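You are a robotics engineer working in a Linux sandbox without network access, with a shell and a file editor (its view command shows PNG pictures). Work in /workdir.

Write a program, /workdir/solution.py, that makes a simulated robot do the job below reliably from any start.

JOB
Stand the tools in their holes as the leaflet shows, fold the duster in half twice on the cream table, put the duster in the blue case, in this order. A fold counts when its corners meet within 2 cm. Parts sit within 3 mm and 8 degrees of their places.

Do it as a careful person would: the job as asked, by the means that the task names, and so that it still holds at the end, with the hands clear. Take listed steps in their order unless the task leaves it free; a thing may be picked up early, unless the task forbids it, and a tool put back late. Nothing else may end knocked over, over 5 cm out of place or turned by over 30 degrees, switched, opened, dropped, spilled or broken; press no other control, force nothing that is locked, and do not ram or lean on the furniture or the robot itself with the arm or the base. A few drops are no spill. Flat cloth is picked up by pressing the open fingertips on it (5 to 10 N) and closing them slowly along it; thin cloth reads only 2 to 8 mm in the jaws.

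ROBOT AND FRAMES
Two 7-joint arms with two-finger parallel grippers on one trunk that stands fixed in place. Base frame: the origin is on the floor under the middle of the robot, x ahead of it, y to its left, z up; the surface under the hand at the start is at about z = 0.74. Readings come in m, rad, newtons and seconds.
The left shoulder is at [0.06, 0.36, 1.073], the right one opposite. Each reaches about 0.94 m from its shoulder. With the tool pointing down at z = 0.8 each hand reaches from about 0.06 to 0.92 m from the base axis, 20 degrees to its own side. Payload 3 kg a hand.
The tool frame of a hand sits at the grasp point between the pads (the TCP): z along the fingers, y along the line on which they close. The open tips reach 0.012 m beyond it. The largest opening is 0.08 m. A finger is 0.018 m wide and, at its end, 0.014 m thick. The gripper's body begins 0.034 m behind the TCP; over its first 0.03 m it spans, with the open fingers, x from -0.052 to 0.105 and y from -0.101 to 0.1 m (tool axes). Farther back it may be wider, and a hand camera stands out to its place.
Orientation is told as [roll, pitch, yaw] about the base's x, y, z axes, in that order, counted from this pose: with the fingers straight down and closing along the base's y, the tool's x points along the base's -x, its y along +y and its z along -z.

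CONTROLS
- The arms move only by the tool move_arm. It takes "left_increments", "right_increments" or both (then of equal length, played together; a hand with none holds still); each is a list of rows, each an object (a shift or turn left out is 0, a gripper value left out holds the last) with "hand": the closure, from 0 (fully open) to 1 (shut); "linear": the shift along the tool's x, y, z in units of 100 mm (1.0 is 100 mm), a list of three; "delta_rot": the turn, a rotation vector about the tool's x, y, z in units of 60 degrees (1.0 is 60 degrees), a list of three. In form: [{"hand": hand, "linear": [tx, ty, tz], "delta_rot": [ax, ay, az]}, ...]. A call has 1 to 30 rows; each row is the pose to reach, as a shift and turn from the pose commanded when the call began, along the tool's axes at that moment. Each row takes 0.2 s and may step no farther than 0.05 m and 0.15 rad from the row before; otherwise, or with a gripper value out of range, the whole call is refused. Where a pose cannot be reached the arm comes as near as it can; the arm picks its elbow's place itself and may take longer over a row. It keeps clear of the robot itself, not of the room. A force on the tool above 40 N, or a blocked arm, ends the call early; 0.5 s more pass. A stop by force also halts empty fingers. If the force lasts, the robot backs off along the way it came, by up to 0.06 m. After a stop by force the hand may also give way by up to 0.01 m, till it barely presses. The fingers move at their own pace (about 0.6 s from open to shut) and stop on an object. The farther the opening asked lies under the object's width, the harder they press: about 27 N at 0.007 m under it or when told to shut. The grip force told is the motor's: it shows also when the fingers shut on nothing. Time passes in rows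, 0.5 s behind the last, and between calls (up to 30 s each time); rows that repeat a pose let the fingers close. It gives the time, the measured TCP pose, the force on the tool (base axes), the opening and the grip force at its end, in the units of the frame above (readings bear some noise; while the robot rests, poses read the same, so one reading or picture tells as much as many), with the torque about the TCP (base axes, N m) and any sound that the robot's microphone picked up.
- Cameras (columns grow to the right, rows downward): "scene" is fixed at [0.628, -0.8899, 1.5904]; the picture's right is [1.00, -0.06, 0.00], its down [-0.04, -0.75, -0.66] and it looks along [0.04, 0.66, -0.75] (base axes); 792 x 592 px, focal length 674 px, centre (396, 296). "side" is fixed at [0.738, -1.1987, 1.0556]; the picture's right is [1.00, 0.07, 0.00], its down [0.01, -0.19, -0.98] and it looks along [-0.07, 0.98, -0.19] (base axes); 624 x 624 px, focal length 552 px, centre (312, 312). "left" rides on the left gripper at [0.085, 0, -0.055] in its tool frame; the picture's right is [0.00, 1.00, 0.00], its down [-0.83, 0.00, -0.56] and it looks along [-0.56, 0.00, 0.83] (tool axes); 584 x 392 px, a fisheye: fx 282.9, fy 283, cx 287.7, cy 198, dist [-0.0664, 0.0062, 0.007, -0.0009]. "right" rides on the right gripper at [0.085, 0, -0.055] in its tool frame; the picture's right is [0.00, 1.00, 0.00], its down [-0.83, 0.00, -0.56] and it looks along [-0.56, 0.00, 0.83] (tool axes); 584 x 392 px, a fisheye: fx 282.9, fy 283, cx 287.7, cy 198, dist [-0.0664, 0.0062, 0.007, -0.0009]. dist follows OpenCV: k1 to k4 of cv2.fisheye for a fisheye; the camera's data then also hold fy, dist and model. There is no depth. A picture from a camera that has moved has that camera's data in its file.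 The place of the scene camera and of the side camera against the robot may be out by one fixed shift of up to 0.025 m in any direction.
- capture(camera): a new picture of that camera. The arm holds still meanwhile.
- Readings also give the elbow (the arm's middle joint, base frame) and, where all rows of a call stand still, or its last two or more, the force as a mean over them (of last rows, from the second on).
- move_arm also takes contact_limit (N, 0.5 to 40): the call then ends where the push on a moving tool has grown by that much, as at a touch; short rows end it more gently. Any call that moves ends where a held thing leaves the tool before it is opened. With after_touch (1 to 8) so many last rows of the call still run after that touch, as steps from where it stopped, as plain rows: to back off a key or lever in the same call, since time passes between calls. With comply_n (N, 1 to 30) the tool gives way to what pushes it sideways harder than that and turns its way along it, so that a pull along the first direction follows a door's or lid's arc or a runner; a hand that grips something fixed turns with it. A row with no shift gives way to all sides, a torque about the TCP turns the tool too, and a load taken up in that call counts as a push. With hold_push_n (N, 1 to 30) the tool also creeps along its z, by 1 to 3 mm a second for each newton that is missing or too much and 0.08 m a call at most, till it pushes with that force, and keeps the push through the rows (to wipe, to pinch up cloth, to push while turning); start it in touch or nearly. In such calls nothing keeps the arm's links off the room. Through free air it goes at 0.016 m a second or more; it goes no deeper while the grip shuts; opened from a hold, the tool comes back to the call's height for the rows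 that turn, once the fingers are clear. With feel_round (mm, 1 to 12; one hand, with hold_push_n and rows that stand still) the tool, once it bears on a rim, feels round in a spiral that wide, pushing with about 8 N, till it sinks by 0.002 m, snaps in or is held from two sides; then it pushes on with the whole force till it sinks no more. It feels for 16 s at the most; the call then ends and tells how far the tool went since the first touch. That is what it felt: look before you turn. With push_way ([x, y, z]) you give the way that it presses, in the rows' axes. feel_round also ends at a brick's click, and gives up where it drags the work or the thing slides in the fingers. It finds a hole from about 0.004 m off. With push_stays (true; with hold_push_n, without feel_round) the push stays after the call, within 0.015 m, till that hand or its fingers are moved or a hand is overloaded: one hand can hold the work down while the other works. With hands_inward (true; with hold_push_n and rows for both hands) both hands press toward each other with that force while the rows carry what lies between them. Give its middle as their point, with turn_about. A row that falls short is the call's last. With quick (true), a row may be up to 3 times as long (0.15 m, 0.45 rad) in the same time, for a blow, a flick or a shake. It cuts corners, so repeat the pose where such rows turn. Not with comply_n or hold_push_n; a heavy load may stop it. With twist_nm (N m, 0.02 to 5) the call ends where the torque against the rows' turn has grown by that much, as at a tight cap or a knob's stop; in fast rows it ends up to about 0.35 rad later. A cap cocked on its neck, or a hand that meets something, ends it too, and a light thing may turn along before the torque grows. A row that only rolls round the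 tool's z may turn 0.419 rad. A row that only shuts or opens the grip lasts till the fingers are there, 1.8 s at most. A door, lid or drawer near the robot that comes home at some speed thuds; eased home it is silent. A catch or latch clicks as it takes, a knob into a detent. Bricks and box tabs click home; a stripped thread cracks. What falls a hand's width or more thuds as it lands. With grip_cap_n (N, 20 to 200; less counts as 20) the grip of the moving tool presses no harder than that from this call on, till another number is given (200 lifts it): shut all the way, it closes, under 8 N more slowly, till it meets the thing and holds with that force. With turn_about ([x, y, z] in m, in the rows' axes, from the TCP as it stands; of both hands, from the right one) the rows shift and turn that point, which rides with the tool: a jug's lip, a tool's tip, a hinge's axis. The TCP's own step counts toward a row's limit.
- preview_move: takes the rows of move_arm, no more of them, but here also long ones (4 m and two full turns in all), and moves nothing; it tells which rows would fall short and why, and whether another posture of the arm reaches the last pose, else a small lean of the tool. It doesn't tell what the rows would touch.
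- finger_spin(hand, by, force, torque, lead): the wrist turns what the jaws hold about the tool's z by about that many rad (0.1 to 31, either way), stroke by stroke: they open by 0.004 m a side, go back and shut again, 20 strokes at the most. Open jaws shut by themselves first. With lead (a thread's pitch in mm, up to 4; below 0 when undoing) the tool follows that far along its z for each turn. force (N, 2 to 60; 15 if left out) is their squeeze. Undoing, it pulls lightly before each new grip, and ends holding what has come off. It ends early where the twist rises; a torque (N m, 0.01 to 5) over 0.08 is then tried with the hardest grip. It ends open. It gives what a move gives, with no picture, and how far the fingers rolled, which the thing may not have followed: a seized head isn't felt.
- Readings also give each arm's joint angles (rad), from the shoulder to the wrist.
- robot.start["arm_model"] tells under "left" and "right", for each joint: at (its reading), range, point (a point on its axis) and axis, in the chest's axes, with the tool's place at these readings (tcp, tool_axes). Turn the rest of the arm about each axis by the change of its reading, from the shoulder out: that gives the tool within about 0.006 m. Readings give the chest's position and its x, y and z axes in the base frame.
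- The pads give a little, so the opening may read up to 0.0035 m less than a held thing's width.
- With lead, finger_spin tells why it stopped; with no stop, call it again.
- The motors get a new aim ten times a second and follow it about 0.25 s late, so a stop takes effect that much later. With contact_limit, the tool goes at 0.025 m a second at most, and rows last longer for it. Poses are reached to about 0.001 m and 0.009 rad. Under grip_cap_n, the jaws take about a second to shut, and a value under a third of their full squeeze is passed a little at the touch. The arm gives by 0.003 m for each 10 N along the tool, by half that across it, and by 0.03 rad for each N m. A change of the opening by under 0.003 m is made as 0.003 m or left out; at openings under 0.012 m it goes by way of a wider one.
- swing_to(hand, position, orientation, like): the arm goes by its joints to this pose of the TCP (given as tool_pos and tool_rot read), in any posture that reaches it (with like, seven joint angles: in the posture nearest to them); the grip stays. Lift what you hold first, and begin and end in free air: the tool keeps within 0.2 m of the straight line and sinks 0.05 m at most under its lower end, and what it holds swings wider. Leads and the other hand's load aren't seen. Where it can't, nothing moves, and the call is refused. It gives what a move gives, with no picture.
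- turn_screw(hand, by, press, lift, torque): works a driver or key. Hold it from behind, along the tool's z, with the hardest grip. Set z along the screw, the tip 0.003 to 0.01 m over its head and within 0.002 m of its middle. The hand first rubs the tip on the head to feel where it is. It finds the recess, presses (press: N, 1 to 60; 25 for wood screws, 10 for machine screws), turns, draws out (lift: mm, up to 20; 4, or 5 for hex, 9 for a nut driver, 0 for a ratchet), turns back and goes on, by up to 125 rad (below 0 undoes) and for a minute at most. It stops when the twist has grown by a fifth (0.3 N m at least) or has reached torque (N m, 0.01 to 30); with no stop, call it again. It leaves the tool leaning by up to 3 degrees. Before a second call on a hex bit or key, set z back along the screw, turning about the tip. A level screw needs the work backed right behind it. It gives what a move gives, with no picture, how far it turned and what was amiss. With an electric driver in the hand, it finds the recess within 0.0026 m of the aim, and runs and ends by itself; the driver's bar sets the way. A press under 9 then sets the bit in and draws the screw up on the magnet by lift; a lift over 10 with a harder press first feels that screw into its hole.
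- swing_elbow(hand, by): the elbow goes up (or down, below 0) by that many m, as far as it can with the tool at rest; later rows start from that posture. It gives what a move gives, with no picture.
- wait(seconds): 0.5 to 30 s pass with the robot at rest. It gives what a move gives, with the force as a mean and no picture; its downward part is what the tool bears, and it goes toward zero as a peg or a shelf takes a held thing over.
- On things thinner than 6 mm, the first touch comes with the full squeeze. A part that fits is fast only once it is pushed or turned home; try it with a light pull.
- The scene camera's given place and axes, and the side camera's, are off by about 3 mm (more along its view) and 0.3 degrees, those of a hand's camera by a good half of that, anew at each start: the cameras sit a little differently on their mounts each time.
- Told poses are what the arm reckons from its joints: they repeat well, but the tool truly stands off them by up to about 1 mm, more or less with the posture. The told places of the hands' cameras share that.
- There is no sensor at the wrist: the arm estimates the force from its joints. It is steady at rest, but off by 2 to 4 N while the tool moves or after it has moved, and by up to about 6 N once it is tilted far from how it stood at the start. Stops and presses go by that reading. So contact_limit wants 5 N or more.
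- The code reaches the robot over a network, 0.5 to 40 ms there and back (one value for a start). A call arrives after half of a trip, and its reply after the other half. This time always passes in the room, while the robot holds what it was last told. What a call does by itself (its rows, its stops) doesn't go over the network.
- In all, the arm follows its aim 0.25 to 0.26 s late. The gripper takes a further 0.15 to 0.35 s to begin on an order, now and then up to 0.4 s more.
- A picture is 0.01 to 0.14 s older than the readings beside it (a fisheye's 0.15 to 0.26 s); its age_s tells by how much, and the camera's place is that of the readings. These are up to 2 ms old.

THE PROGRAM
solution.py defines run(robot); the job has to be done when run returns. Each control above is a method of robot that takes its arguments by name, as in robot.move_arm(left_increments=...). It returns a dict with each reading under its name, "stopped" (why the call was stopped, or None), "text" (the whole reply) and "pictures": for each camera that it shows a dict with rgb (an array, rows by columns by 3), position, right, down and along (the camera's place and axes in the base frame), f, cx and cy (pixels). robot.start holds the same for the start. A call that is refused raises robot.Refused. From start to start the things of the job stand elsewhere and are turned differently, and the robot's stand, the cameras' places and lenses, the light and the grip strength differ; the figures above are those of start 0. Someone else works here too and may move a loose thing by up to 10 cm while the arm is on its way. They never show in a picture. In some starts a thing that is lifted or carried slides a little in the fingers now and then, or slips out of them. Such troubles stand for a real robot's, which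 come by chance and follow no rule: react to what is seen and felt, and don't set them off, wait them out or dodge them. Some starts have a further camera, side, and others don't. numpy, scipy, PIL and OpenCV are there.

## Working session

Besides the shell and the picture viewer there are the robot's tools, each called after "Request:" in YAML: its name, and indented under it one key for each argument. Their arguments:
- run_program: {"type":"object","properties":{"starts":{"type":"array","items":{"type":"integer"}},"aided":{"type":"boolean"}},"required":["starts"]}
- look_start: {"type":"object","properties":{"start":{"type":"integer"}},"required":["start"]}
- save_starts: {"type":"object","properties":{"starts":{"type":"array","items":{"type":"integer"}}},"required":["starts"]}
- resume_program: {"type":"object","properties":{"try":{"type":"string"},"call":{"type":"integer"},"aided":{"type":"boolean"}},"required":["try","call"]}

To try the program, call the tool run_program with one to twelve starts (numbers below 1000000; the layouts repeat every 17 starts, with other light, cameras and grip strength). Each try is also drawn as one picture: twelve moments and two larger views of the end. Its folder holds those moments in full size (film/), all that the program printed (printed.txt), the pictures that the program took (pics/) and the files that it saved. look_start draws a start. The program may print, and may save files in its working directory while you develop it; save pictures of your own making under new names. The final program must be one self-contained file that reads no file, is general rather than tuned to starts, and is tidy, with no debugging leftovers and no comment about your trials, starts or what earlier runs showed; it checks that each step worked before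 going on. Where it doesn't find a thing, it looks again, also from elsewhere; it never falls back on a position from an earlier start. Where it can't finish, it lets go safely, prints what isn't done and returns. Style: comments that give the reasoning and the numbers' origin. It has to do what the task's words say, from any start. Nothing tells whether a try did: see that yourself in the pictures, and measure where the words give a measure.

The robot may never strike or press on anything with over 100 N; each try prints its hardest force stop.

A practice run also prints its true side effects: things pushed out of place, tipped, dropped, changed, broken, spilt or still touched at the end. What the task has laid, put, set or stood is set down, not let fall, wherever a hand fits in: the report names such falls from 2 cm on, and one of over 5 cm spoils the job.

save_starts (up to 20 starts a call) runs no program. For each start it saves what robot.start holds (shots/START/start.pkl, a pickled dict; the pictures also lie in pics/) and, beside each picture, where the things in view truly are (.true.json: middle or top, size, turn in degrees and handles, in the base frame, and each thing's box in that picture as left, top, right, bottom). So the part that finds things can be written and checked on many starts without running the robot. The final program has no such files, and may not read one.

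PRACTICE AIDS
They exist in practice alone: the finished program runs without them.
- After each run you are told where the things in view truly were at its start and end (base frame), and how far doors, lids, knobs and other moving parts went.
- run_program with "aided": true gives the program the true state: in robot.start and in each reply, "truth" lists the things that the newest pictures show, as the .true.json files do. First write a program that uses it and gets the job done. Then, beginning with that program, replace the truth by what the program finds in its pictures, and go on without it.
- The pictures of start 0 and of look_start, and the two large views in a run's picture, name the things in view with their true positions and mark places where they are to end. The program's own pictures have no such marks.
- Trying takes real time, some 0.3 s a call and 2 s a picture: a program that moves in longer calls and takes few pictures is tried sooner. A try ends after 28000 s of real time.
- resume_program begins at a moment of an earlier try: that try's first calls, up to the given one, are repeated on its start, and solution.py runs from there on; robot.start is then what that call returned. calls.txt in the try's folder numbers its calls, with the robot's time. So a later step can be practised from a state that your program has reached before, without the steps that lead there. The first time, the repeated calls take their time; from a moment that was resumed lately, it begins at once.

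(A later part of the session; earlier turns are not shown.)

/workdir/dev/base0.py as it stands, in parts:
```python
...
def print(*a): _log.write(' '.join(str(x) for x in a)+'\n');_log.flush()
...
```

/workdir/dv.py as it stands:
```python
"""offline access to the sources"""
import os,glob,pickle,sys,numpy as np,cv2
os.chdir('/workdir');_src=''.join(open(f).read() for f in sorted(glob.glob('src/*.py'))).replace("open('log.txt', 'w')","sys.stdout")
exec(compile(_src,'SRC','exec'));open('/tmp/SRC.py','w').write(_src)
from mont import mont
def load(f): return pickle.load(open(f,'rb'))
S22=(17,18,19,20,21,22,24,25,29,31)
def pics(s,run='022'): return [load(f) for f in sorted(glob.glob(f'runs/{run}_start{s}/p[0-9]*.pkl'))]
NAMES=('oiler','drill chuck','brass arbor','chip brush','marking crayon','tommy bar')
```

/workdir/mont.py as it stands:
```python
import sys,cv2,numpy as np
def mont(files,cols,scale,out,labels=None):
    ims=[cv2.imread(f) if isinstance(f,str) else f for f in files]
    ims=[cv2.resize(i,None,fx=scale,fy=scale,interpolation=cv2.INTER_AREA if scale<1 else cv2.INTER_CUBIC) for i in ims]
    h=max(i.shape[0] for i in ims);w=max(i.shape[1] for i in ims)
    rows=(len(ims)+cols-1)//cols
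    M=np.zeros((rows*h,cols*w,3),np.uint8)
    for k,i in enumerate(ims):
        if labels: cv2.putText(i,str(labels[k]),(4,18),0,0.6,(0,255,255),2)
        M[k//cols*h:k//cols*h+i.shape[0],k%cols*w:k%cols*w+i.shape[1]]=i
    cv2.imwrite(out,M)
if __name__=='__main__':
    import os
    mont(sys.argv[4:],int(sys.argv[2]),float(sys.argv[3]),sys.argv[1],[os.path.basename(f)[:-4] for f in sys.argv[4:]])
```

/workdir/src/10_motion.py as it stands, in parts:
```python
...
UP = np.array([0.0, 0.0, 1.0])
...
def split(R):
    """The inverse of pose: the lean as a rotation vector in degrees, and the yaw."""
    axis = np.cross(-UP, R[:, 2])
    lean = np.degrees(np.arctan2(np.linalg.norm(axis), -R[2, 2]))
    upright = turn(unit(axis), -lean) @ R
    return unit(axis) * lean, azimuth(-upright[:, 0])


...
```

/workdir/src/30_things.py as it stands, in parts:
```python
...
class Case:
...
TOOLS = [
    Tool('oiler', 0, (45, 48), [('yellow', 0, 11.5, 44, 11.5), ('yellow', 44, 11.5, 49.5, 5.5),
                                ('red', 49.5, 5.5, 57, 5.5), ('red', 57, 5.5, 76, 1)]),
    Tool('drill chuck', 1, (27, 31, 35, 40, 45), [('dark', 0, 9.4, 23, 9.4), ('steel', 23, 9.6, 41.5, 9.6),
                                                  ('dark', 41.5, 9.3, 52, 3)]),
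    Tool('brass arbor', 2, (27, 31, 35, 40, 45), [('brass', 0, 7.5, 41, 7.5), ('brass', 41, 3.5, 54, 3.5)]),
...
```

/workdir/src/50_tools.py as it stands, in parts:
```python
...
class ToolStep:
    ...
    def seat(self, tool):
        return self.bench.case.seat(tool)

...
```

Request:
run_program:
  starts: [184,185,186,187,188,189,190,191,192,193,194,195]

```text
start 184: the program ran to its end; ended at 646 s after 343 calls; force stops 0; side effects: none; picture: runs/080_start184/film.png
truly, at the start (base frame, m): blue case middle [0.594, -0.139, 0.753], turned -50.0 degrees; oiler middle [0.663, 0.123, 0.778], turned 77.0 degrees; drill chuck middle [0.695, 0.072, 0.766], turned -57.0 degrees; brass arbor middle [0.494, -0.049, 0.767], turned -24.0 degrees; chip brush middle [0.618, 0.073, 0.787], turned -45.0 degrees; marking crayon middle [0.712, -0.021, 0.781], turned -45.0 degrees; tommy bar middle [0.667, 0.025, 0.778], turned -45.0 degrees; duster middle [0.749, -0.279, 0.757], its own corners [[0.754, -0.169, 0.741], [0.81, -0.247, 0.741], [0.743, -0.345, 0.741], [0.667, -0.258, 0.764]], 25% lying open; cream table top [1.029, -0.364, 0.74], turned -45.0 degrees; blue case inside top [0.576, -0.153, 0.744], turned -50.0 degrees; tool block middle [0.676, 0.015, 0.749], turned -45.0 degrees
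truly, at the end (base frame, m): blue case middle [0.594, -0.139, 0.753], turned -51.0 degrees; oiler middle [0.619, -0.022, 0.784], turned 57.0 degrees; drill chuck middle [0.642, -0.052, 0.772], turned -178.0 degrees; brass arbor middle [0.663, -0.078, 0.773], turned 16.0 degrees; chip brush middle [0.681, -0.1, 0.787], turned -17.0 degrees; marking crayon middle [0.698, -0.122, 0.781], turned -26.0 degrees; tommy bar middle [0.715, -0.142, 0.778], turned -97.0 degrees; duster middle [0.578, -0.151, 0.748], its own corners [[0.589, -0.055, 0.745], [0.592, -0.057, 0.746], [0.588, -0.053, 0.746], [0.597, -0.057, 0.748]], 26% lying open; cream table top [1.029, -0.364, 0.74], turned -45.0 degrees; blue case inside top [0.576, -0.154, 0.744], turned -51.0 degrees; tool block middle [0.676, 0.015, 0.749], turned -45.0 degrees; leaflet middle [1.038, -0.128, 0.873], turned -42.0 degrees
The tools stand in their holes, and the duster lies folded in the case.

start 185: the program ran to its end; ended at 770 s after 383 calls; force stops 1, the hardest at 40 N; side effects: none; picture: runs/080_start185/film.png
truly, at the start (base frame, m): blue case middle [0.442, -0.19, 0.753], turned 47.0 degrees; oiler middle [0.52, -0.06, 0.778], turned 115.0 degrees; drill chuck middle [0.478, -0.011, 0.766], turned 33.0 degrees; brass arbor middle [0.568, -0.104, 0.767], turned -39.0 degrees; chip brush middle [0.521, 0.024, 0.787], turned -45.0 degrees; marking crayon middle [0.615, -0.071, 0.781], turned -45.0 degrees; tommy bar middle [0.57, -0.025, 0.778], turned -45.0 degrees; duster middle [0.631, -0.319, 0.758], its own corners [[0.645, -0.204, 0.744], [0.694, -0.287, 0.741], [0.608, -0.371, 0.741], [0.58, -0.264, 0.75]], 28% lying open; cream table top [0.923,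 -0.4, 0.74], turned -45.0 degrees; blue case inside top [0.459, -0.206, 0.744], turned 47.0 degrees; tool block middle [0.579, -0.035, 0.749], turned -45.0 degrees; leaflet middle [0.906, -0.184, 0.873], turned -46.0 degrees
truly, at the end (base frame, m): blue case middle [0.44, -0.192, 0.753], turned 48.0 degrees; oiler middle [0.32, -0.184, 0.784], turned 114.0 degrees; drill chuck middle [0.345, -0.156, 0.772], turned -96.0 degrees; brass arbor middle [0.368, -0.133, 0.773], turned 110.0 degrees; chip brush middle [0.388, -0.111, 0.787], turned 70.0 degrees; marking crayon middle [0.406, -0.09, 0.781], turned 115.0 degrees; tommy bar middle [0.425, -0.07, 0.778], turned 115.0 degrees; duster middle [0.463, -0.203, 0.748], its own corners [[0.367, -0.206, 0.763], [0.367, -0.21, 0.745], [0.364, -0.211, 0.746], [0.363, -0.208, 0.746]], 26% lying open; cream table top [0.923, -0.4, 0.74], turned -45.0 degrees; blue case inside top [0.457, -0.207, 0.744], turned 48.0 degrees; tool block middle [0.579, -0.035, 0.749], turned -45.0 degrees; leaflet middle [0.906, -0.184, 0.873], turned -46.0 degrees
The tools stand in their holes, and the duster lies folded in the case.

start 186: the program ran to its end; ended at 2825 s after 1315 calls; force stops 0; side effects: none; picture: runs/080_start186/film.png
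truly, at the start (base frame, m): blue case middle [0.452, -0.213, 0.753], turned -136.0 degrees; oiler middle [0.617, -0.06, 0.778], turned 157.0 degrees; drill chuck middle [0.554, -0.005, 0.766], turned -126.0 degrees; brass arbor middle [0.557, 0.134, 0.767], turned 111.0 degrees; chip brush middle [0.47, -0.021, 0.787], turned -46.0 degrees; marking crayon middle [0.562, -0.117, 0.781], turned -46.0 degrees; tommy bar middle [0.518, -0.071, 0.778], turned -46.0 degrees; duster middle [0.647, -0.306, 0.756], its own corners [[0.671, -0.192, 0.741], [0.708, -0.275, 0.741], [0.66, -0.394, 0.741], [0.539, -0.304, 0.741]], 34% lying open; cream table top [0.887, -0.435, 0.74], turned -45.0 degrees; blue case inside top [0.436, -0.197, 0.744], turned -136.0 degrees; tool block middle [0.527, -0.08, 0.749], turned -46.0 degrees; leaflet middle [0.891, -0.176, 0.873], turned -53.0 degrees
truly, at the end (base frame, m): blue case middle [0.455, -0.218, 0.753], turned -138.0 degrees; oiler middle [0.573, -0.236, 0.784], turned 135.0 degrees; drill chuck middle [0.546, -0.261, 0.772], turned 92.0 degrees; brass arbor middle [0.522, -0.283, 0.773], turned 80.0 degrees; chip brush middle [0.499, -0.304, 0.787], turned -79.0 degrees; marking crayon middle [0.479, -0.321, 0.781], turned -69.0 degrees; tommy bar middle [0.46, -0.339, 0.778], turned -73.0 degrees; duster middle [0.443, -0.206, 0.75], its own corners [[0.541, -0.213, 0.747], [0.536, -0.216, 0.747], [0.538, -0.214, 0.745], [0.528, -0.218, 0.756]], 24% lying open; cream table top [0.887, -0.435, 0.74], turned -45.0 degrees; blue case inside top [0.439, -0.201, 0.744], turned -138.0 degrees; tool block middle [0.53, -0.079, 0.749], turned -46.0 degrees; leaflet middle [0.891, -0.176, 0.873], turned -53.0 degrees
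The tools stand in their holes, and the duster lies folded in the case.

start 187: the program ran to its end; ended at 1857 s after 924 calls; force stops 2, the hardest at 40 N; side effects: none; picture: runs/080_start187/film.png
truly, at the start (base frame, m): blue case middle [0.538, -0.242, 0.753], turned 122.0 degrees; oiler middle [0.638, 0.034, 0.778], turned -115.0 degrees; drill chuck middle [0.712, -0.083, 0.766], turned 164.0 degrees; brass arbor middle [0.765, -0.104, 0.767], turned 131.0 degrees; chip brush middle [0.583, -0.033, 0.787], turned -45.0 degrees; marking crayon middle [0.677, -0.127, 0.781], turned -45.0 degrees; tommy bar middle [0.631, -0.081, 0.778], turned -45.0 degrees; duster middle [0.742, -0.396, 0.761], its own corners [[0.752, -0.294, 0.741], [0.797, -0.377, 0.741], [0.753, -0.467, 0.789], [0.679, -0.348, 0.75]], 22% lying open; cream table top [0.993, -0.47, 0.74], turned -45.0 degrees; blue case inside top [0.558, -0.23, 0.744], turned 122.0 degrees; tool block middle [0.641, -0.091, 0.749], turned -45.0 degrees
truly, at the end (base frame, m): blue case middle [0.541, -0.249, 0.753], turned 124.0 degrees; oiler middle [0.506, -0.363, 0.784], turned -163.0 degrees; drill chuck middle [0.485, -0.333, 0.772], turned -64.0 degrees; brass arbor middle [0.466, -0.306, 0.773], turned 64.0 degrees; chip brush middle [0.45, -0.281, 0.787], turned -123.0 degrees; marking crayon middle [0.435, -0.258, 0.781], turned -142.0 degrees; tommy bar middle [0.419, -0.237, 0.778], turned -153.0 degrees; duster middle [0.551, -0.226, 0.748], its own corners [[0.539, -0.324, 0.747], [0.537, -0.323, 0.757], [0.533, -0.322, 0.758], [0.538, -0.32, 0.745]], 26% lying open; cream table top [0.993, -0.47, 0.74], turned -45.0 degrees; blue case inside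 top [0.56, -0.236, 0.744], turned 124.0 degrees; tool block middle [0.641, -0.091, 0.749], turned -45.0 degrees; leaflet middle [1.028, -0.249, 0.873], turned -53.0 degrees
The tools stand in their holes, and the duster lies folded in the case.

start 188: the program ran to its end; ended at 1630 s after 815 calls; force stops 0; side effects: none; picture: runs/080_start188/film.png
truly, at the start (base frame, m): blue case middle [0.568, -0.175, 0.753], turned -147.0 degrees; oiler middle [0.672, 0.031, 0.778], turned 37.0 degrees; drill chuck middle [0.724, -0.018, 0.766], turned 129.0 degrees; brass arbor middle [0.653, 0.096, 0.767], turned 30.0 degrees; chip brush middle [0.583, 0.038, 0.787], turned -45.0 degrees; marking crayon middle [0.677, -0.056, 0.781], turned -45.0 degrees; tommy bar middle [0.631, -0.011, 0.778], turned -45.0 degrees; duster middle [0.742, -0.326, 0.761], its own corners [[0.752, -0.223, 0.741], [0.797, -0.306, 0.741], [0.753, -0.396, 0.789], [0.679, -0.277, 0.75]], 22% lying open; cream table top [0.993, -0.4, 0.74], turned -45.0 degrees; blue case inside top [0.555, -0.156, 0.744], turned -147.0 degrees; tool block middle [0.641, -0.02, 0.749], turned -45.0 degrees
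truly, at the end (base frame, m): blue case middle [0.568, -0.177, 0.753], turned -148.0 degrees; oiler middle [0.682, -0.216, 0.784], turned 26.0 degrees; drill chuck middle [0.65, -0.235, 0.772], turned -43.0 degrees; brass arbor middle [0.623, -0.253, 0.773], turned 59.0 degrees; chip brush middle [0.596, -0.268, 0.787], turned -78.0 degrees; marking crayon middle [0.574, -0.283, 0.781], turned -65.0 degrees; tommy bar middle [0.552, -0.297, 0.778], turned -66.0 degrees; duster middle [0.553, -0.154, 0.748], its own corners [[0.647, -0.171, 0.749], [0.648, -0.17, 0.756], [0.651, -0.171, 0.759], [0.645, -0.167, 0.746]], 25% lying open; cream table top [0.993, -0.4, 0.74], turned -45.0 degrees; blue case inside top [0.556, -0.157, 0.744], turned -148.0 degrees; tool block middle [0.641, -0.02, 0.749], turned -45.0 degrees; leaflet middle [0.999, -0.128, 0.873], turned -44.0 degrees
The tools stand in their holes, and the duster lies folded in the case.

start 189: the program ran to its end; ended at 941 s after 461 calls; force stops 1, the hardest at 40 N; side effects: none; picture: runs/080_start189/film.png
truly, at the start (base frame, m): blue case middle [0.539, -0.249, 0.753], turned 62.0 degrees; oiler middle [0.575, 0.05, 0.778], turned 8.0 degrees; drill chuck middle [0.722, -0.067, 0.766], turned -166.0 degrees; brass arbor middle [0.655, 0.139, 0.767], turned -58.0 degrees; chip brush middle [0.58, 0.004, 0.787], turned -40.0 degrees; marking crayon middle [0.682, -0.082, 0.781], turned -40.0 degrees; tommy bar middle [0.633, -0.041, 0.778], turned -40.0 degrees; duster middle [0.703, -0.361, 0.762], its own corners [[0.692, -0.26, 0.743], [0.762, -0.342, 0.741], [0.701, -0.425, 0.794], [0.628, -0.316, 0.768]], 22% lying open; cream table top [0.958,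 -0.435, 0.74], turned -45.0 degrees; blue case inside top [0.56, -0.259, 0.744], turned 62.0 degrees; tool block middle [0.643, -0.049, 0.749], turned -40.0 degrees
truly, at the end (base frame, m): blue case middle [0.543, -0.253, 0.753], turned 66.0 degrees; oiler middle [0.428, -0.284, 0.784], turned -16.0 degrees; drill chuck middle [0.443, -0.249, 0.772], turned -82.0 degrees; brass arbor middle [0.455, -0.22, 0.773], turned 86.0 degrees; chip brush middle [0.468, -0.192, 0.787], turned 102.0 degrees; marking crayon middle [0.479, -0.168, 0.781], turned 124.0 degrees; tommy bar middle [0.49, -0.144, 0.778], turned -35.0 degrees; duster middle [0.56, -0.264, 0.748], its own corners [[0.468, -0.298, 0.746], [0.466, -0.294, 0.746], [0.468, -0.29, 0.753], [0.469, -0.3, 0.745]], 27% lying open; cream table top [0.958, -0.435, 0.74], turned -45.0 degrees; blue case inside top [0.564, -0.262, 0.744], turned 66.0 degrees; tool block middle [0.643, -0.049, 0.749], turned -40.0 degrees; leaflet middle [1.026, -0.203, 0.873], turned -47.0 degrees
The tools stand in their holes, and the duster lies folded in the case.

start 190: the program ran to its end; ended at 3448 s after 1629 calls; force stops 7, the hardest at 40 N; side effects: none; picture: runs/080_start190/film.png
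truly, at the start (base frame, m): blue case middle [0.455, -0.21, 0.753], turned 31.0 degrees; oiler middle [0.58, -0.033, 0.778], turned -86.0 degrees; drill chuck middle [0.467, 0.01, 0.766], turned -67.0 degrees; brass arbor middle [0.588, 0.136, 0.767], turned -123.0 degrees; chip brush middle [0.497, -0.022, 0.787], turned -45.0 degrees; marking crayon middle [0.591, -0.117, 0.781], turned -45.0 degrees; tommy bar middle [0.546, -0.071, 0.778], turned -45.0 degrees; duster middle [0.61, -0.317, 0.759], its own corners [[0.64, -0.204, 0.744], [0.671, -0.294, 0.741], [0.599, -0.395, 0.741], [0.489, -0.349, 0.741]], 29% lying open; cream table top [0.887, -0.435, 0.74], turned -45.0 degrees; blue case inside top [0.467, -0.23, 0.744], turned 31.0 degrees; tool block middle [0.555, -0.081, 0.749], turned -45.0 degrees
truly, at the end (base frame, m): blue case middle [0.448, -0.218, 0.753], turned 33.0 degrees; oiler middle [0.335, -0.182, 0.784], turned -75.0 degrees; drill chuck middle [0.366, -0.161, 0.772], turned 154.0 degrees; brass arbor middle [0.393, -0.143, 0.773], turned -1.0 degrees; chip brush middle [0.419, -0.127, 0.787], turned 62.0 degrees; marking crayon middle [0.441, -0.112, 0.781], turned 126.0 degrees; tommy bar middle [0.463, -0.098, 0.778], turned 95.0 degrees; duster middle [0.462, -0.231, 0.748], its own corners [[0.368, -0.21, 0.745], [0.369, -0.206, 0.75], [0.363, -0.208, 0.747], [0.368, -0.21, 0.746]], 27% lying open; cream table top [0.887, -0.435, 0.74], turned -45.0 degrees; blue case inside top [0.461, -0.238, 0.744], turned 33.0 degrees; tool block middle [0.555, -0.081, 0.749], turned -45.0 degrees; leaflet middle [0.934, -0.207, 0.873], turned -51.0 degrees
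The tools stand in their holes, and the duster lies folded in the case.

start 191: the program ran to its end; ended at 731 s after 377 calls; force stops 1, the hardest at 40 N; side effects: none; picture: runs/080_start191/film.png
truly, at the start (base frame, m): blue case middle [0.447, -0.242, 0.753], turned -46.0 degrees; oiler middle [0.524, -0.049, 0.784], turned -44.0 degrees; drill chuck middle [0.635, -0.088, 0.766], turned 68.0 degrees; brass arbor middle [0.616, -0.138, 0.773], turned -44.0 degrees; chip brush middle [0.499, -0.025, 0.787], turned -44.0 degrees; marking crayon middle [0.595, -0.117, 0.781], turned -44.0 degrees; tommy bar middle [0.548, -0.073, 0.778], turned -44.0 degrees; duster middle [0.62, -0.355, 0.755], its own corners [[0.659, -0.246, 0.741], [0.687, -0.33, 0.741], [0.621, -0.457, 0.741], [0.51, -0.356, 0.741]], 33% lying open; cream table top [0.923, -0.47, 0.74], turned -45.0 degrees; blue case inside top [0.43, -0.258, 0.744], turned -46.0 degrees; tool block middle [0.558, -0.082, 0.749], turned -44.0 degrees
truly, at the end (base frame, m): blue case middle [0.45, -0.24, 0.753], turned -47.0 degrees; oiler middle [0.468, -0.122, 0.784], turned -116.0 degrees; drill chuck middle [0.492, -0.15, 0.772], turned -24.0 degrees; brass arbor middle [0.515, -0.174, 0.773], turned -55.0 degrees; chip brush middle [0.535, -0.196, 0.787], turned -16.0 degrees; marking crayon middle [0.553, -0.215, 0.781], turned 14.0 degrees; tommy bar middle [0.571, -0.235, 0.778], turned 85.0 degrees; duster middle [0.427, -0.252, 0.748], its own corners [[0.43, -0.154, 0.756], [0.426, -0.156, 0.745], [0.427, -0.155, 0.747], [0.43, -0.155, 0.754]], 25% lying open; cream table top [0.923, -0.47, 0.74], turned -45.0 degrees; blue case inside top [0.433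, -0.256, 0.744], turned -47.0 degrees; tool block middle [0.558, -0.082, 0.749], turned -44.0 degrees
The tools stand in their holes, and the duster lies folded in the case.

start 192: the program ran to its end; ended at 3536 s after 1655 calls; force stops 13, the hardest at 40 N; side effects: none; picture: runs/080_start192/film.png
truly, at the start (base frame, m): blue case middle [0.493, -0.043, 0.753], turned -39.0 degrees; oiler middle [0.631, 0.256, 0.778], turned -125.0 degrees; drill chuck middle [0.619, 0.073, 0.772], turned -45.0 degrees; brass arbor middle [0.7, 0.069, 0.767], turned -169.0 degrees; chip brush middle [0.547, 0.144, 0.787], turned -45.0 degrees; marking crayon middle [0.641, 0.05, 0.781], turned -45.0 degrees; tommy bar middle [0.596, 0.095, 0.778], turned -45.0 degrees; duster middle [0.705, -0.143, 0.759], its own corners [[0.704, -0.045, 0.741], [0.761, -0.122, 0.741], [0.708, -0.202, 0.741], [0.665, -0.069, 0.754]], 22% lying open; cream table top [0.958, -0.294, 0.74], turned -45.0 degrees; blue case inside top [0.479, -0.061, 0.744], turned -39.0 degrees; tool block middle [0.605, 0.086, 0.749], turned -45.0 degrees
truly, at the end (base frame, m): blue case middle [0.491, -0.05, 0.753], turned -40.0 degrees; oiler middle [0.494, 0.069, 0.784], turned -117.0 degrees; drill chuck middle [0.522, 0.045, 0.772], turned 83.0 degrees; brass arbor middle [0.547, 0.023, 0.773], turned -9.0 degrees; chip brush middle [0.57, 0.004, 0.787], turned -14.0 degrees; marking crayon middle [0.591, -0.014, 0.781], turned 24.0 degrees; tommy bar middle [0.611, -0.03, 0.778], turned -96.0 degrees; duster middle [0.477, -0.073, 0.748], its own corners [[0.467, 0.025, 0.752], [0.469, 0.022, 0.759], [0.474, 0.024, 0.761], [0.467, 0.023, 0.745]], 27%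 lying open; cream table top [0.958, -0.294, 0.74], turned -45.0 degrees; blue case inside top [0.476, -0.068, 0.744], turned -40.0 degrees; tool block middle [0.605, 0.086, 0.749], turned -45.0 degrees; leaflet middle [0.953, -0.06, 0.873], turned -44.0 degrees
The tools stand in their holes, and the duster lies folded in the case.

start 193: the program ran to its end; ended at 1803 s after 854 calls; force stops 4, the hardest at 40 N; side effects: none; picture: runs/080_start193/film.png
truly, at the start (base frame, m): blue case middle [0.444, -0.255, 0.753], turned 57.0 degrees; oiler middle [0.454, -0.042, 0.778], turned -15.0 degrees; drill chuck middle [0.633, -0.075, 0.766], turned 101.0 degrees; brass arbor middle [0.527, -0.13, 0.767], turned 3.0 degrees; chip brush middle [0.477, 0.003, 0.787], turned -45.0 degrees; marking crayon middle [0.571, -0.091, 0.781], turned -45.0 degrees; tommy bar middle [0.525, -0.046, 0.778], turned -45.0 degrees; duster middle [0.665, -0.304, 0.76], its own corners [[0.668, -0.208, 0.745], [0.714, -0.284, 0.741], [0.705, -0.365, 0.768], [0.573, -0.279, 0.745]], 21% lying open; cream table top [0.887, -0.435, 0.74], turned -45.0 degrees; blue case inside top [0.463, -0.267, 0.744], turned 57.0 degrees; tool block middle [0.535, -0.055, 0.749], turned -45.0 degrees
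truly, at the end (base frame, m): blue case middle [0.441, -0.262, 0.753], turned 57.0 degrees; oiler middle [0.323, -0.275, 0.784], turned 56.0 degrees; drill chuck middle [0.342, -0.244, 0.772], turned -97.0 degrees; brass arbor middle [0.36, -0.216, 0.773], turned 165.0 degrees; chip brush middle [0.376, -0.191, 0.787], turned 79.0 degrees; marking crayon middle [0.391, -0.168, 0.781], turned 117.0 degrees; tommy bar middle [0.405, -0.146, 0.778], turned 121.0 degrees; duster middle [0.466, -0.262, 0.748], its own corners [[0.369, -0.282, 0.755], [0.372, -0.275, 0.756], [0.37, -0.279, 0.745], [0.371, -0.278, 0.746]], 26% lying open; cream table top [0.887, -0.435, 0.74], turned -45.0 degrees; blue case inside top [0.461, -0.275, 0.744], turned 57.0 degrees; tool block middle [0.534, -0.055, 0.749], turned -45.0 degrees; leaflet middle [0.9, -0.15, 0.873], turned -47.0 degrees
The tools stand in their holes, and the duster lies folded in the case.

start 194: the program ran to its end; ended at 1215 s after 604 calls; force stops 0; side effects: none; picture: runs/080_start194/film.png
truly, at the start (base frame, m): blue case middle [0.496, -0.111, 0.753], turned -136.0 degrees; oiler middle [0.63, -0.042, 0.778], turned -89.0 degrees; drill chuck middle [0.566, 0.083, 0.766], turned -112.0 degrees; brass arbor middle [0.579, 0.135, 0.767], turned 46.0 degrees; chip brush middle [0.64, 0.12, 0.787], turned -53.0 degrees; marking crayon middle [0.72, 0.014, 0.781], turned -53.0 degrees; tommy bar middle [0.682, 0.065, 0.778], turned -53.0 degrees; duster middle [0.742, -0.255, 0.761], its own corners [[0.752, -0.153, 0.741], [0.797, -0.236, 0.741], [0.753, -0.326, 0.789], [0.679, -0.206, 0.75]], 22% lying open; cream table top [0.993, -0.329, 0.74], turned -45.0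 degrees; blue case inside top [0.48, -0.094, 0.744], turned -136.0 degrees; tool block middle [0.69, 0.055, 0.749], turned -53.0 degrees
truly, at the end (base frame, m): blue case middle [0.498, -0.112, 0.753], turned -137.0 degrees; oiler middle [0.616, -0.129, 0.784], turned -99.0 degrees; drill chuck middle [0.59, -0.155, 0.772], turned -132.0 degrees; brass arbor middle [0.566, -0.177, 0.773], turned -36.0 degrees; chip brush middle [0.544, -0.197, 0.787], turned -73.0 degrees; marking crayon middle [0.524, -0.216, 0.781], turned -65.0 degrees; tommy bar middle [0.505, -0.233, 0.778], turned -69.0 degrees; duster middle [0.484, -0.093, 0.748], its own corners [[0.576, -0.097, 0.768], [0.576, -0.098, 0.765], [0.582, -0.096, 0.746], [0.58, -0.093, 0.745]], 26% lying open; cream table top [0.993, -0.329, 0.74], turned -45.0 degrees; blue case inside top [0.482, -0.096, 0.744], turned -137.0 degrees; tool block middle [0.69, 0.055, 0.749], turned -53.0 degrees
The tools stand in their holes, and the duster lies folded in the case.

start 195: the program ran to its end; ended at 769 s after 368 calls; force stops 1, the hardest at 40 N; side effects: none; picture: runs/080_start195/film.png
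truly, at the start (base frame, m): blue case middle [0.442, -0.234, 0.753], turned 143.0 degrees; oiler middle [0.424, -0.027, 0.778], turned 161.0 degrees; drill chuck middle [0.5, -0.062, 0.766], turned 56.0 degrees; brass arbor middle [0.599, -0.105, 0.767], turned -112.0 degrees; chip brush middle [0.522, 0.025, 0.787], turned -45.0 degrees; marking crayon middle [0.617, -0.069, 0.781], turned -45.0 degrees; tommy bar middle [0.572, -0.024, 0.778], turned -45.0 degrees; duster middle [0.624, -0.335, 0.756], its own corners [[0.644, -0.23, 0.749], [0.683, -0.308, 0.741], [0.647, -0.399, 0.741], [0.51, -0.345, 0.749]], 32% lying open; cream table top [0.887, -0.435, 0.74], turned -45.0 degrees; blue case inside top [0.456, -0.216, 0.744], turned 143.0 degrees; tool block middle [0.581, -0.033, 0.749], turned -45.0 degrees
truly, at the end (base frame, m): blue case middle [0.437, -0.242, 0.753], turned 146.0 degrees; oiler middle [0.447, -0.361, 0.784], turned 122.0 degrees; drill chuck middle [0.417, -0.341, 0.772], turned -22.0 degrees; brass arbor middle [0.389, -0.322, 0.773], turned 128.0 degrees; chip brush middle [0.364, -0.305, 0.787], turned -129.0 degrees; marking crayon middle [0.341, -0.29, 0.781], turned -120.0 degrees; tommy bar middle [0.32, -0.275, 0.778], turned -116.0 degrees; duster middle [0.452, -0.226, 0.748], its own corners [[0.472, -0.324, 0.748], [0.47, -0.322, 0.747], [0.472, -0.323, 0.745], [0.464, -0.321, 0.751]], 26% lying open; cream table top [0.887, -0.435, 0.74], turned -45.0 degrees; blue case inside top [0.449, -0.223, 0.744], turned 146.0 degrees; tool block middle [0.581, -0.033, 0.749], turned -45.0 degrees; leaflet middle [0.915, -0.163, 0.873], turned -44.0 degrees
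The tools stand in their holes, and the duster lies folded in the case.
```

```bash
cd /workdir; cp solution.py dev/final_080.py; cat > /tmp/a.py <<'E'
import numpy as np
C={184:[[0.589, -0.055, 0.745], [0.592, -0.057, 0.746], [0.588, -0.053, 0.746], [0.597, -0.057, 0.748]],
185:[[0.367, -0.206, 0.763], [0.367, -0.21, 0.745], [0.364, -0.211, 0.746], [0.363, -0.208, 0.746]],
186:[[0.541, -0.213, 0.747], [0.536, -0.216, 0.747], [0.538, -0.214, 0.745], [0.528, -0.218, 0.756]],
187:[[0.539, -0.324, 0.747], [0.537, -0.323, 0.757], [0.533, -0.322, 0.758], [0.538, -0.32, 0.745]],
188:[[0.647, -0.171, 0.749], [0.648, -0.17, 0.756], [0.651, -0.171, 0.759], [0.645, -0.167, 0.746]],
189:[[0.468, -0.298, 0.746], [0.466, -0.294, 0.746], [0.468, -0.29, 0.753], [0.469, -0.3, 0.745]],
190:[[0.368, -0.21, 0.745], [0.369, -0.206, 0.75], [0.363, -0.208, 0.747], [0.368, -0.21, 0.746]],
191:[[0.43, -0.154, 0.756], [0.426, -0.156, 0.745], [0.427, -0.155, 0.747], [0.43, -0.155, 0.754]],
192:[[0.467, 0.025, 0.752], [0.469, 0.022, 0.759], [0.474, 0.024, 0.761], [0.467, 0.023, 0.745]],
193:[[0.369, -0.282, 0.755], [0.372, -0.275, 0.756], [0.37, -0.279, 0.745], [0.371, -0.278, 0.746]],
194:[[0.576, -0.097, 0.768], [0.576, -0.098, 0.765], [0.582, -0.096, 0.746], [0.58, -0.093, 0.745]],
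195:[[0.472, -0.324, 0.748], [0.47, -0.322, 0.747], [0.472, -0.323, 0.745], [0.464, -0.321, 0.751]]}
for s,c in C.items():
    c=np.array(c)*1000;print(s,'3D %.0f xy %.0f'%(np.linalg.norm(c[:,None]-c,axis=2).max(),np.linalg.norm(c[:,None,:2]-c[:,:2],axis=2).max()))
E
python - < /tmp/a.py; ls runs/080_start194; cat runs/080_start194/printed.txt
```

```text
184 3D 10 xy 10
185 3D 18 xy 6
186 3D 17 xy 14
187 3D 14 xy 6
188 3D 15 xy 7
189 3D 13 xy 10
190 3D 7 xy 6
191 3D 12 xy 4
192 3D 17 xy 7
193 3D 12 xy 8
194 3D 24 xy 6
195 3D 10 xy 9
calls.txt
film
film.png
pics
printed.txt
solution.py
The tools stand in their holes, and the duster lies folded in the case.
```

View /workdir/runs/080_start194/film.png

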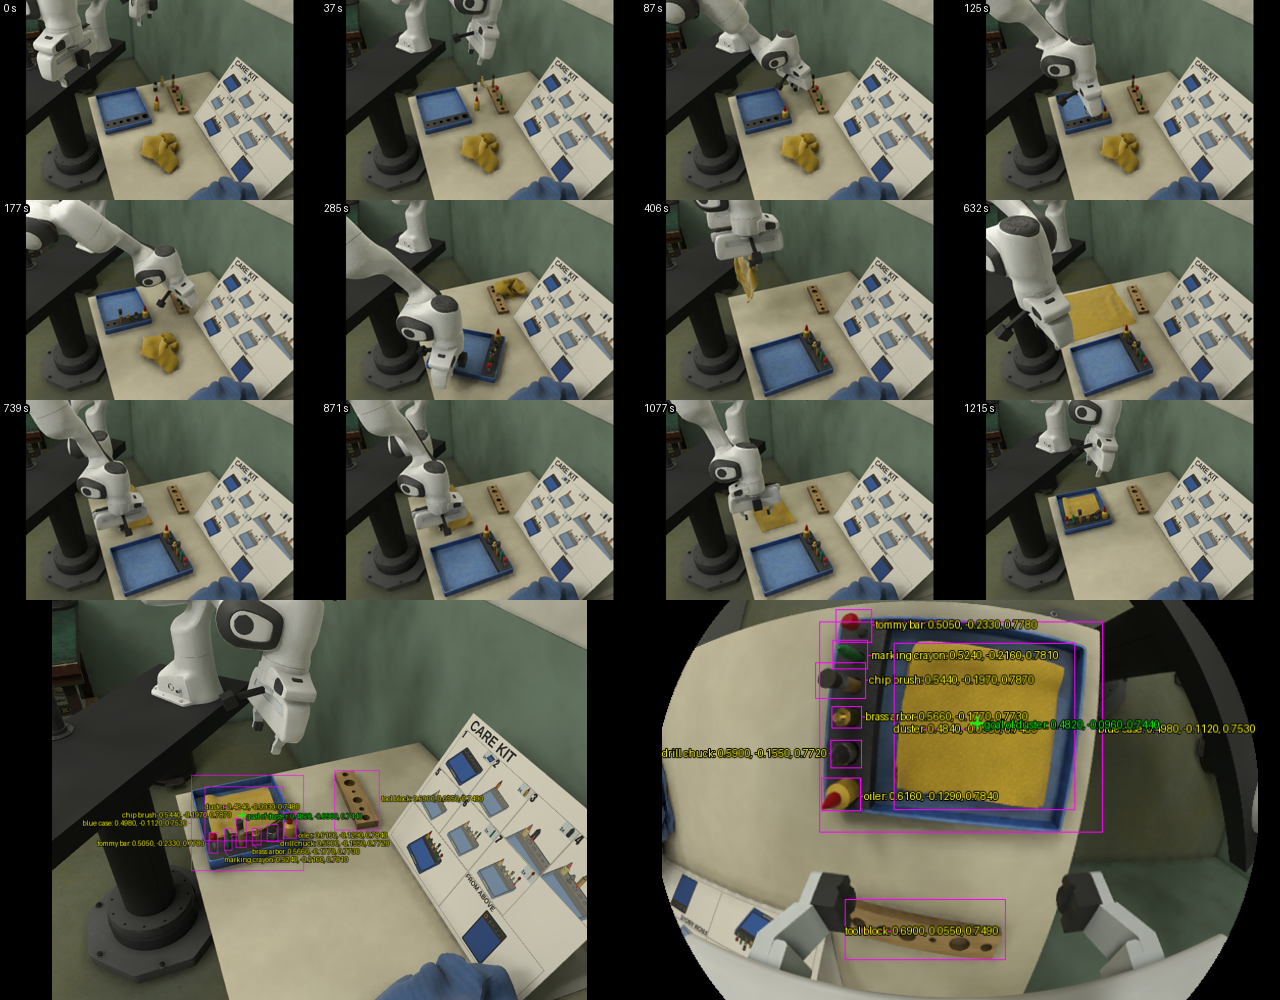

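```bash
cd /workdir; cat > ov.py <<'E'
"""ov.py RUN_startN: the high overview pictures of a final run, small -> v/a.png"""
import sys,glob,json,cv2,numpy as np
from mont import mont
d='runs/'+sys.argv[1];ims=[];lab=[]
for f in sorted(glob.glob(d+'/pics/*_right.png'),key=lambda f:int(f.split('/')[-1].split('_')[0])):
    j=json.load(open(f[:-4]+'.json'));j=j.get('camera',j);n=int(f.split('/')[-1].split('_')[0])
    z=j['position'][2]
    if n>150 and (abs(z-1.12)<0.003 or abs(z-1.02)<0.003 or abs(z-0.98)<0.003 or abs(z-1.0)<0.003):
        im=cv2.imread(f)[20:290,140:440];ims.append(cv2.resize(im,(150,135),interpolation=cv2.INTER_AREA));lab.append('' if z>1.1 else '%.2f'%z)
mont(ims,12,1,sys.argv[2] if len(sys.argv)>2 else 'v/a.png',lab);print(len(ims))
E
python ov.py 080_start192 v/a.png; python ov.py 080_start190 v/b.png; python ov.py 080_start186 v/c.png
cat > /tmp/a.py <<'E'
from dv import *
W=[]
for d in sorted(glob.glob('runs/07[67]_start*')):
    fs=sorted(glob.glob(d+'/p[0-9]*.pkl'));T={}
    for f in fs[-12:]: T.update(load(f)[1])
    if 'blue case' not in T or not all(n in T for n in NAMES): continue
    c=T['blue case'];case=Case(*c['centre'][:2],c['yaw']);o=[]
    for t in TOOLS:
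        e=np.array(T[t.name]['centre'])-case.seat(t)-t.height/2*UP;o.append('%.1f/%.1f/%s'%(1000*np.hypot(*e[:2]),1000*e[2],T[t.name].get('tilt')))
    print(d[5:],*o)
E
python - < /tmp/a.py
```

```text
119
110
90
076_start155 1.9/0.0/0 1.2/0.0/0 1.5/0.0/0 0.6/0.0/0 1.0/0.0/0 0.6/0.0/0
076_start156 0.5/0.0/0 1.2/0.0/0 1.2/0.0/0 1.5/0.0/0 1.3/0.0/0 0.6/0.0/0
076_start157 1.4/0.0/0 0.8/0.0/0 1.4/0.0/0 0.7/0.0/0 0.6/0.0/0 1.5/0.0/0
076_start158 0.5/0.0/0 0.3/0.0/0 1.0/0.0/0 0.7/0.0/0 0.2/0.0/0 1.4/0.0/3
076_start159 1.0/0.0/0 1.4/0.0/0 0.4/0.0/0 0.7/0.0/0 0.2/0.0/0 0.5/0.0/0
076_start160 0.6/0.0/0 0.7/0.0/0 0.8/0.0/0 1.2/0.0/0 1.7/0.0/0 1.1/0.0/0
076_start161 2.2/0.0/0 1.9/0.0/0 1.2/0.0/0 1.8/0.0/0 1.3/0.0/0 0.8/0.0/0
076_start162 0.6/0.0/0 1.1/0.0/0 0.8/0.0/0 0.8/0.0/0 0.9/0.0/0 0.6/0.0/0
076_start163 1.4/0.0/0 1.0/0.0/0 1.2/0.0/0 0.7/0.0/0 1.1/0.0/0 0.4/0.0/0
076_start164 1.6/0.0/0 1.6/0.0/0 1.5/0.0/0 0.9/0.0/0 1.5/0.0/0 0.3/0.0/0
076_start165 1.9/0.0/0 0.9/0.0/0 0.9/0.0/0 1.6/0.0/0 1.9/0.0/0 2.0/0.0/0
076_start166 1.6/0.0/0 1.5/0.0/0 1.7/0.0/0 1.2/0.0/0 0.9/0.0/0 1.5/0.0/5
077_start167 1.0/0.0/0 1.4/0.0/0 0.7/0.0/0 1.9/0.0/0 1.3/0.0/0 1.0/0.0/0
077_start168 1.1/0.0/0 0.5/0.0/0 0.8/0.0/0 0.7/0.0/0 0.5/0.0/0 1.0/0.0/3
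077_start169 2.4/0.0/0 1.4/0.0/0 0.4/0.0/0 1.8/0.0/0 0.9/0.0/0 0.5/0.0/0
077_start170 0.3/0.0/0 0.6/0.0/0 0.9/0.0/0 0.8/0.0/0 0.4/0.0/0 1.7/0.0/0
077_start171 0.3/0.0/0 0.2/0.0/0 1.2/0.0/0 0.6/0.0/0 0.6/0.0/0 1.4/0.0/3
077_start172 0.8/0.0/0 1.1/0.0/0 0.1/0.0/0 0.2/0.0/0 0.3/0.0/0 0.6/0.0/0
077_start173 0.5/0.0/0 0.3/0.0/0 0.7/0.0/0 0.7/0.0/0 1.1/0.0/0 1.0/0.0/4
077_start174 1.7/0.0/0 2.1/0.0/0 1.4/0.0/0 1.0/0.0/0 0.9/0.0/0 1.9/0.0/0
077_start175 1.0/0.0/0 0.7/0.0/0 1.4/0.0/0 1.0/0.0/0 0.9/0.0/0 1.0/0.0/0
077_start176 0.9/0.0/0 0.6/0.0/0 0.4/0.0/0 0.3/0.0/0 0.9/0.0/0 1.0/0.0/0
077_start178 0.9/0.0/0 0.7/0.0/0 0.5/0.0/0 0.4/0.0/0 0.6/0.0/0 0.5/0.0/0
077_start183 1.2/0.0/0 1.1/0.0/0 1.4/0.0/0 0.9/0.0/0 0.8/0.0/0 0.4/0.0/0
```

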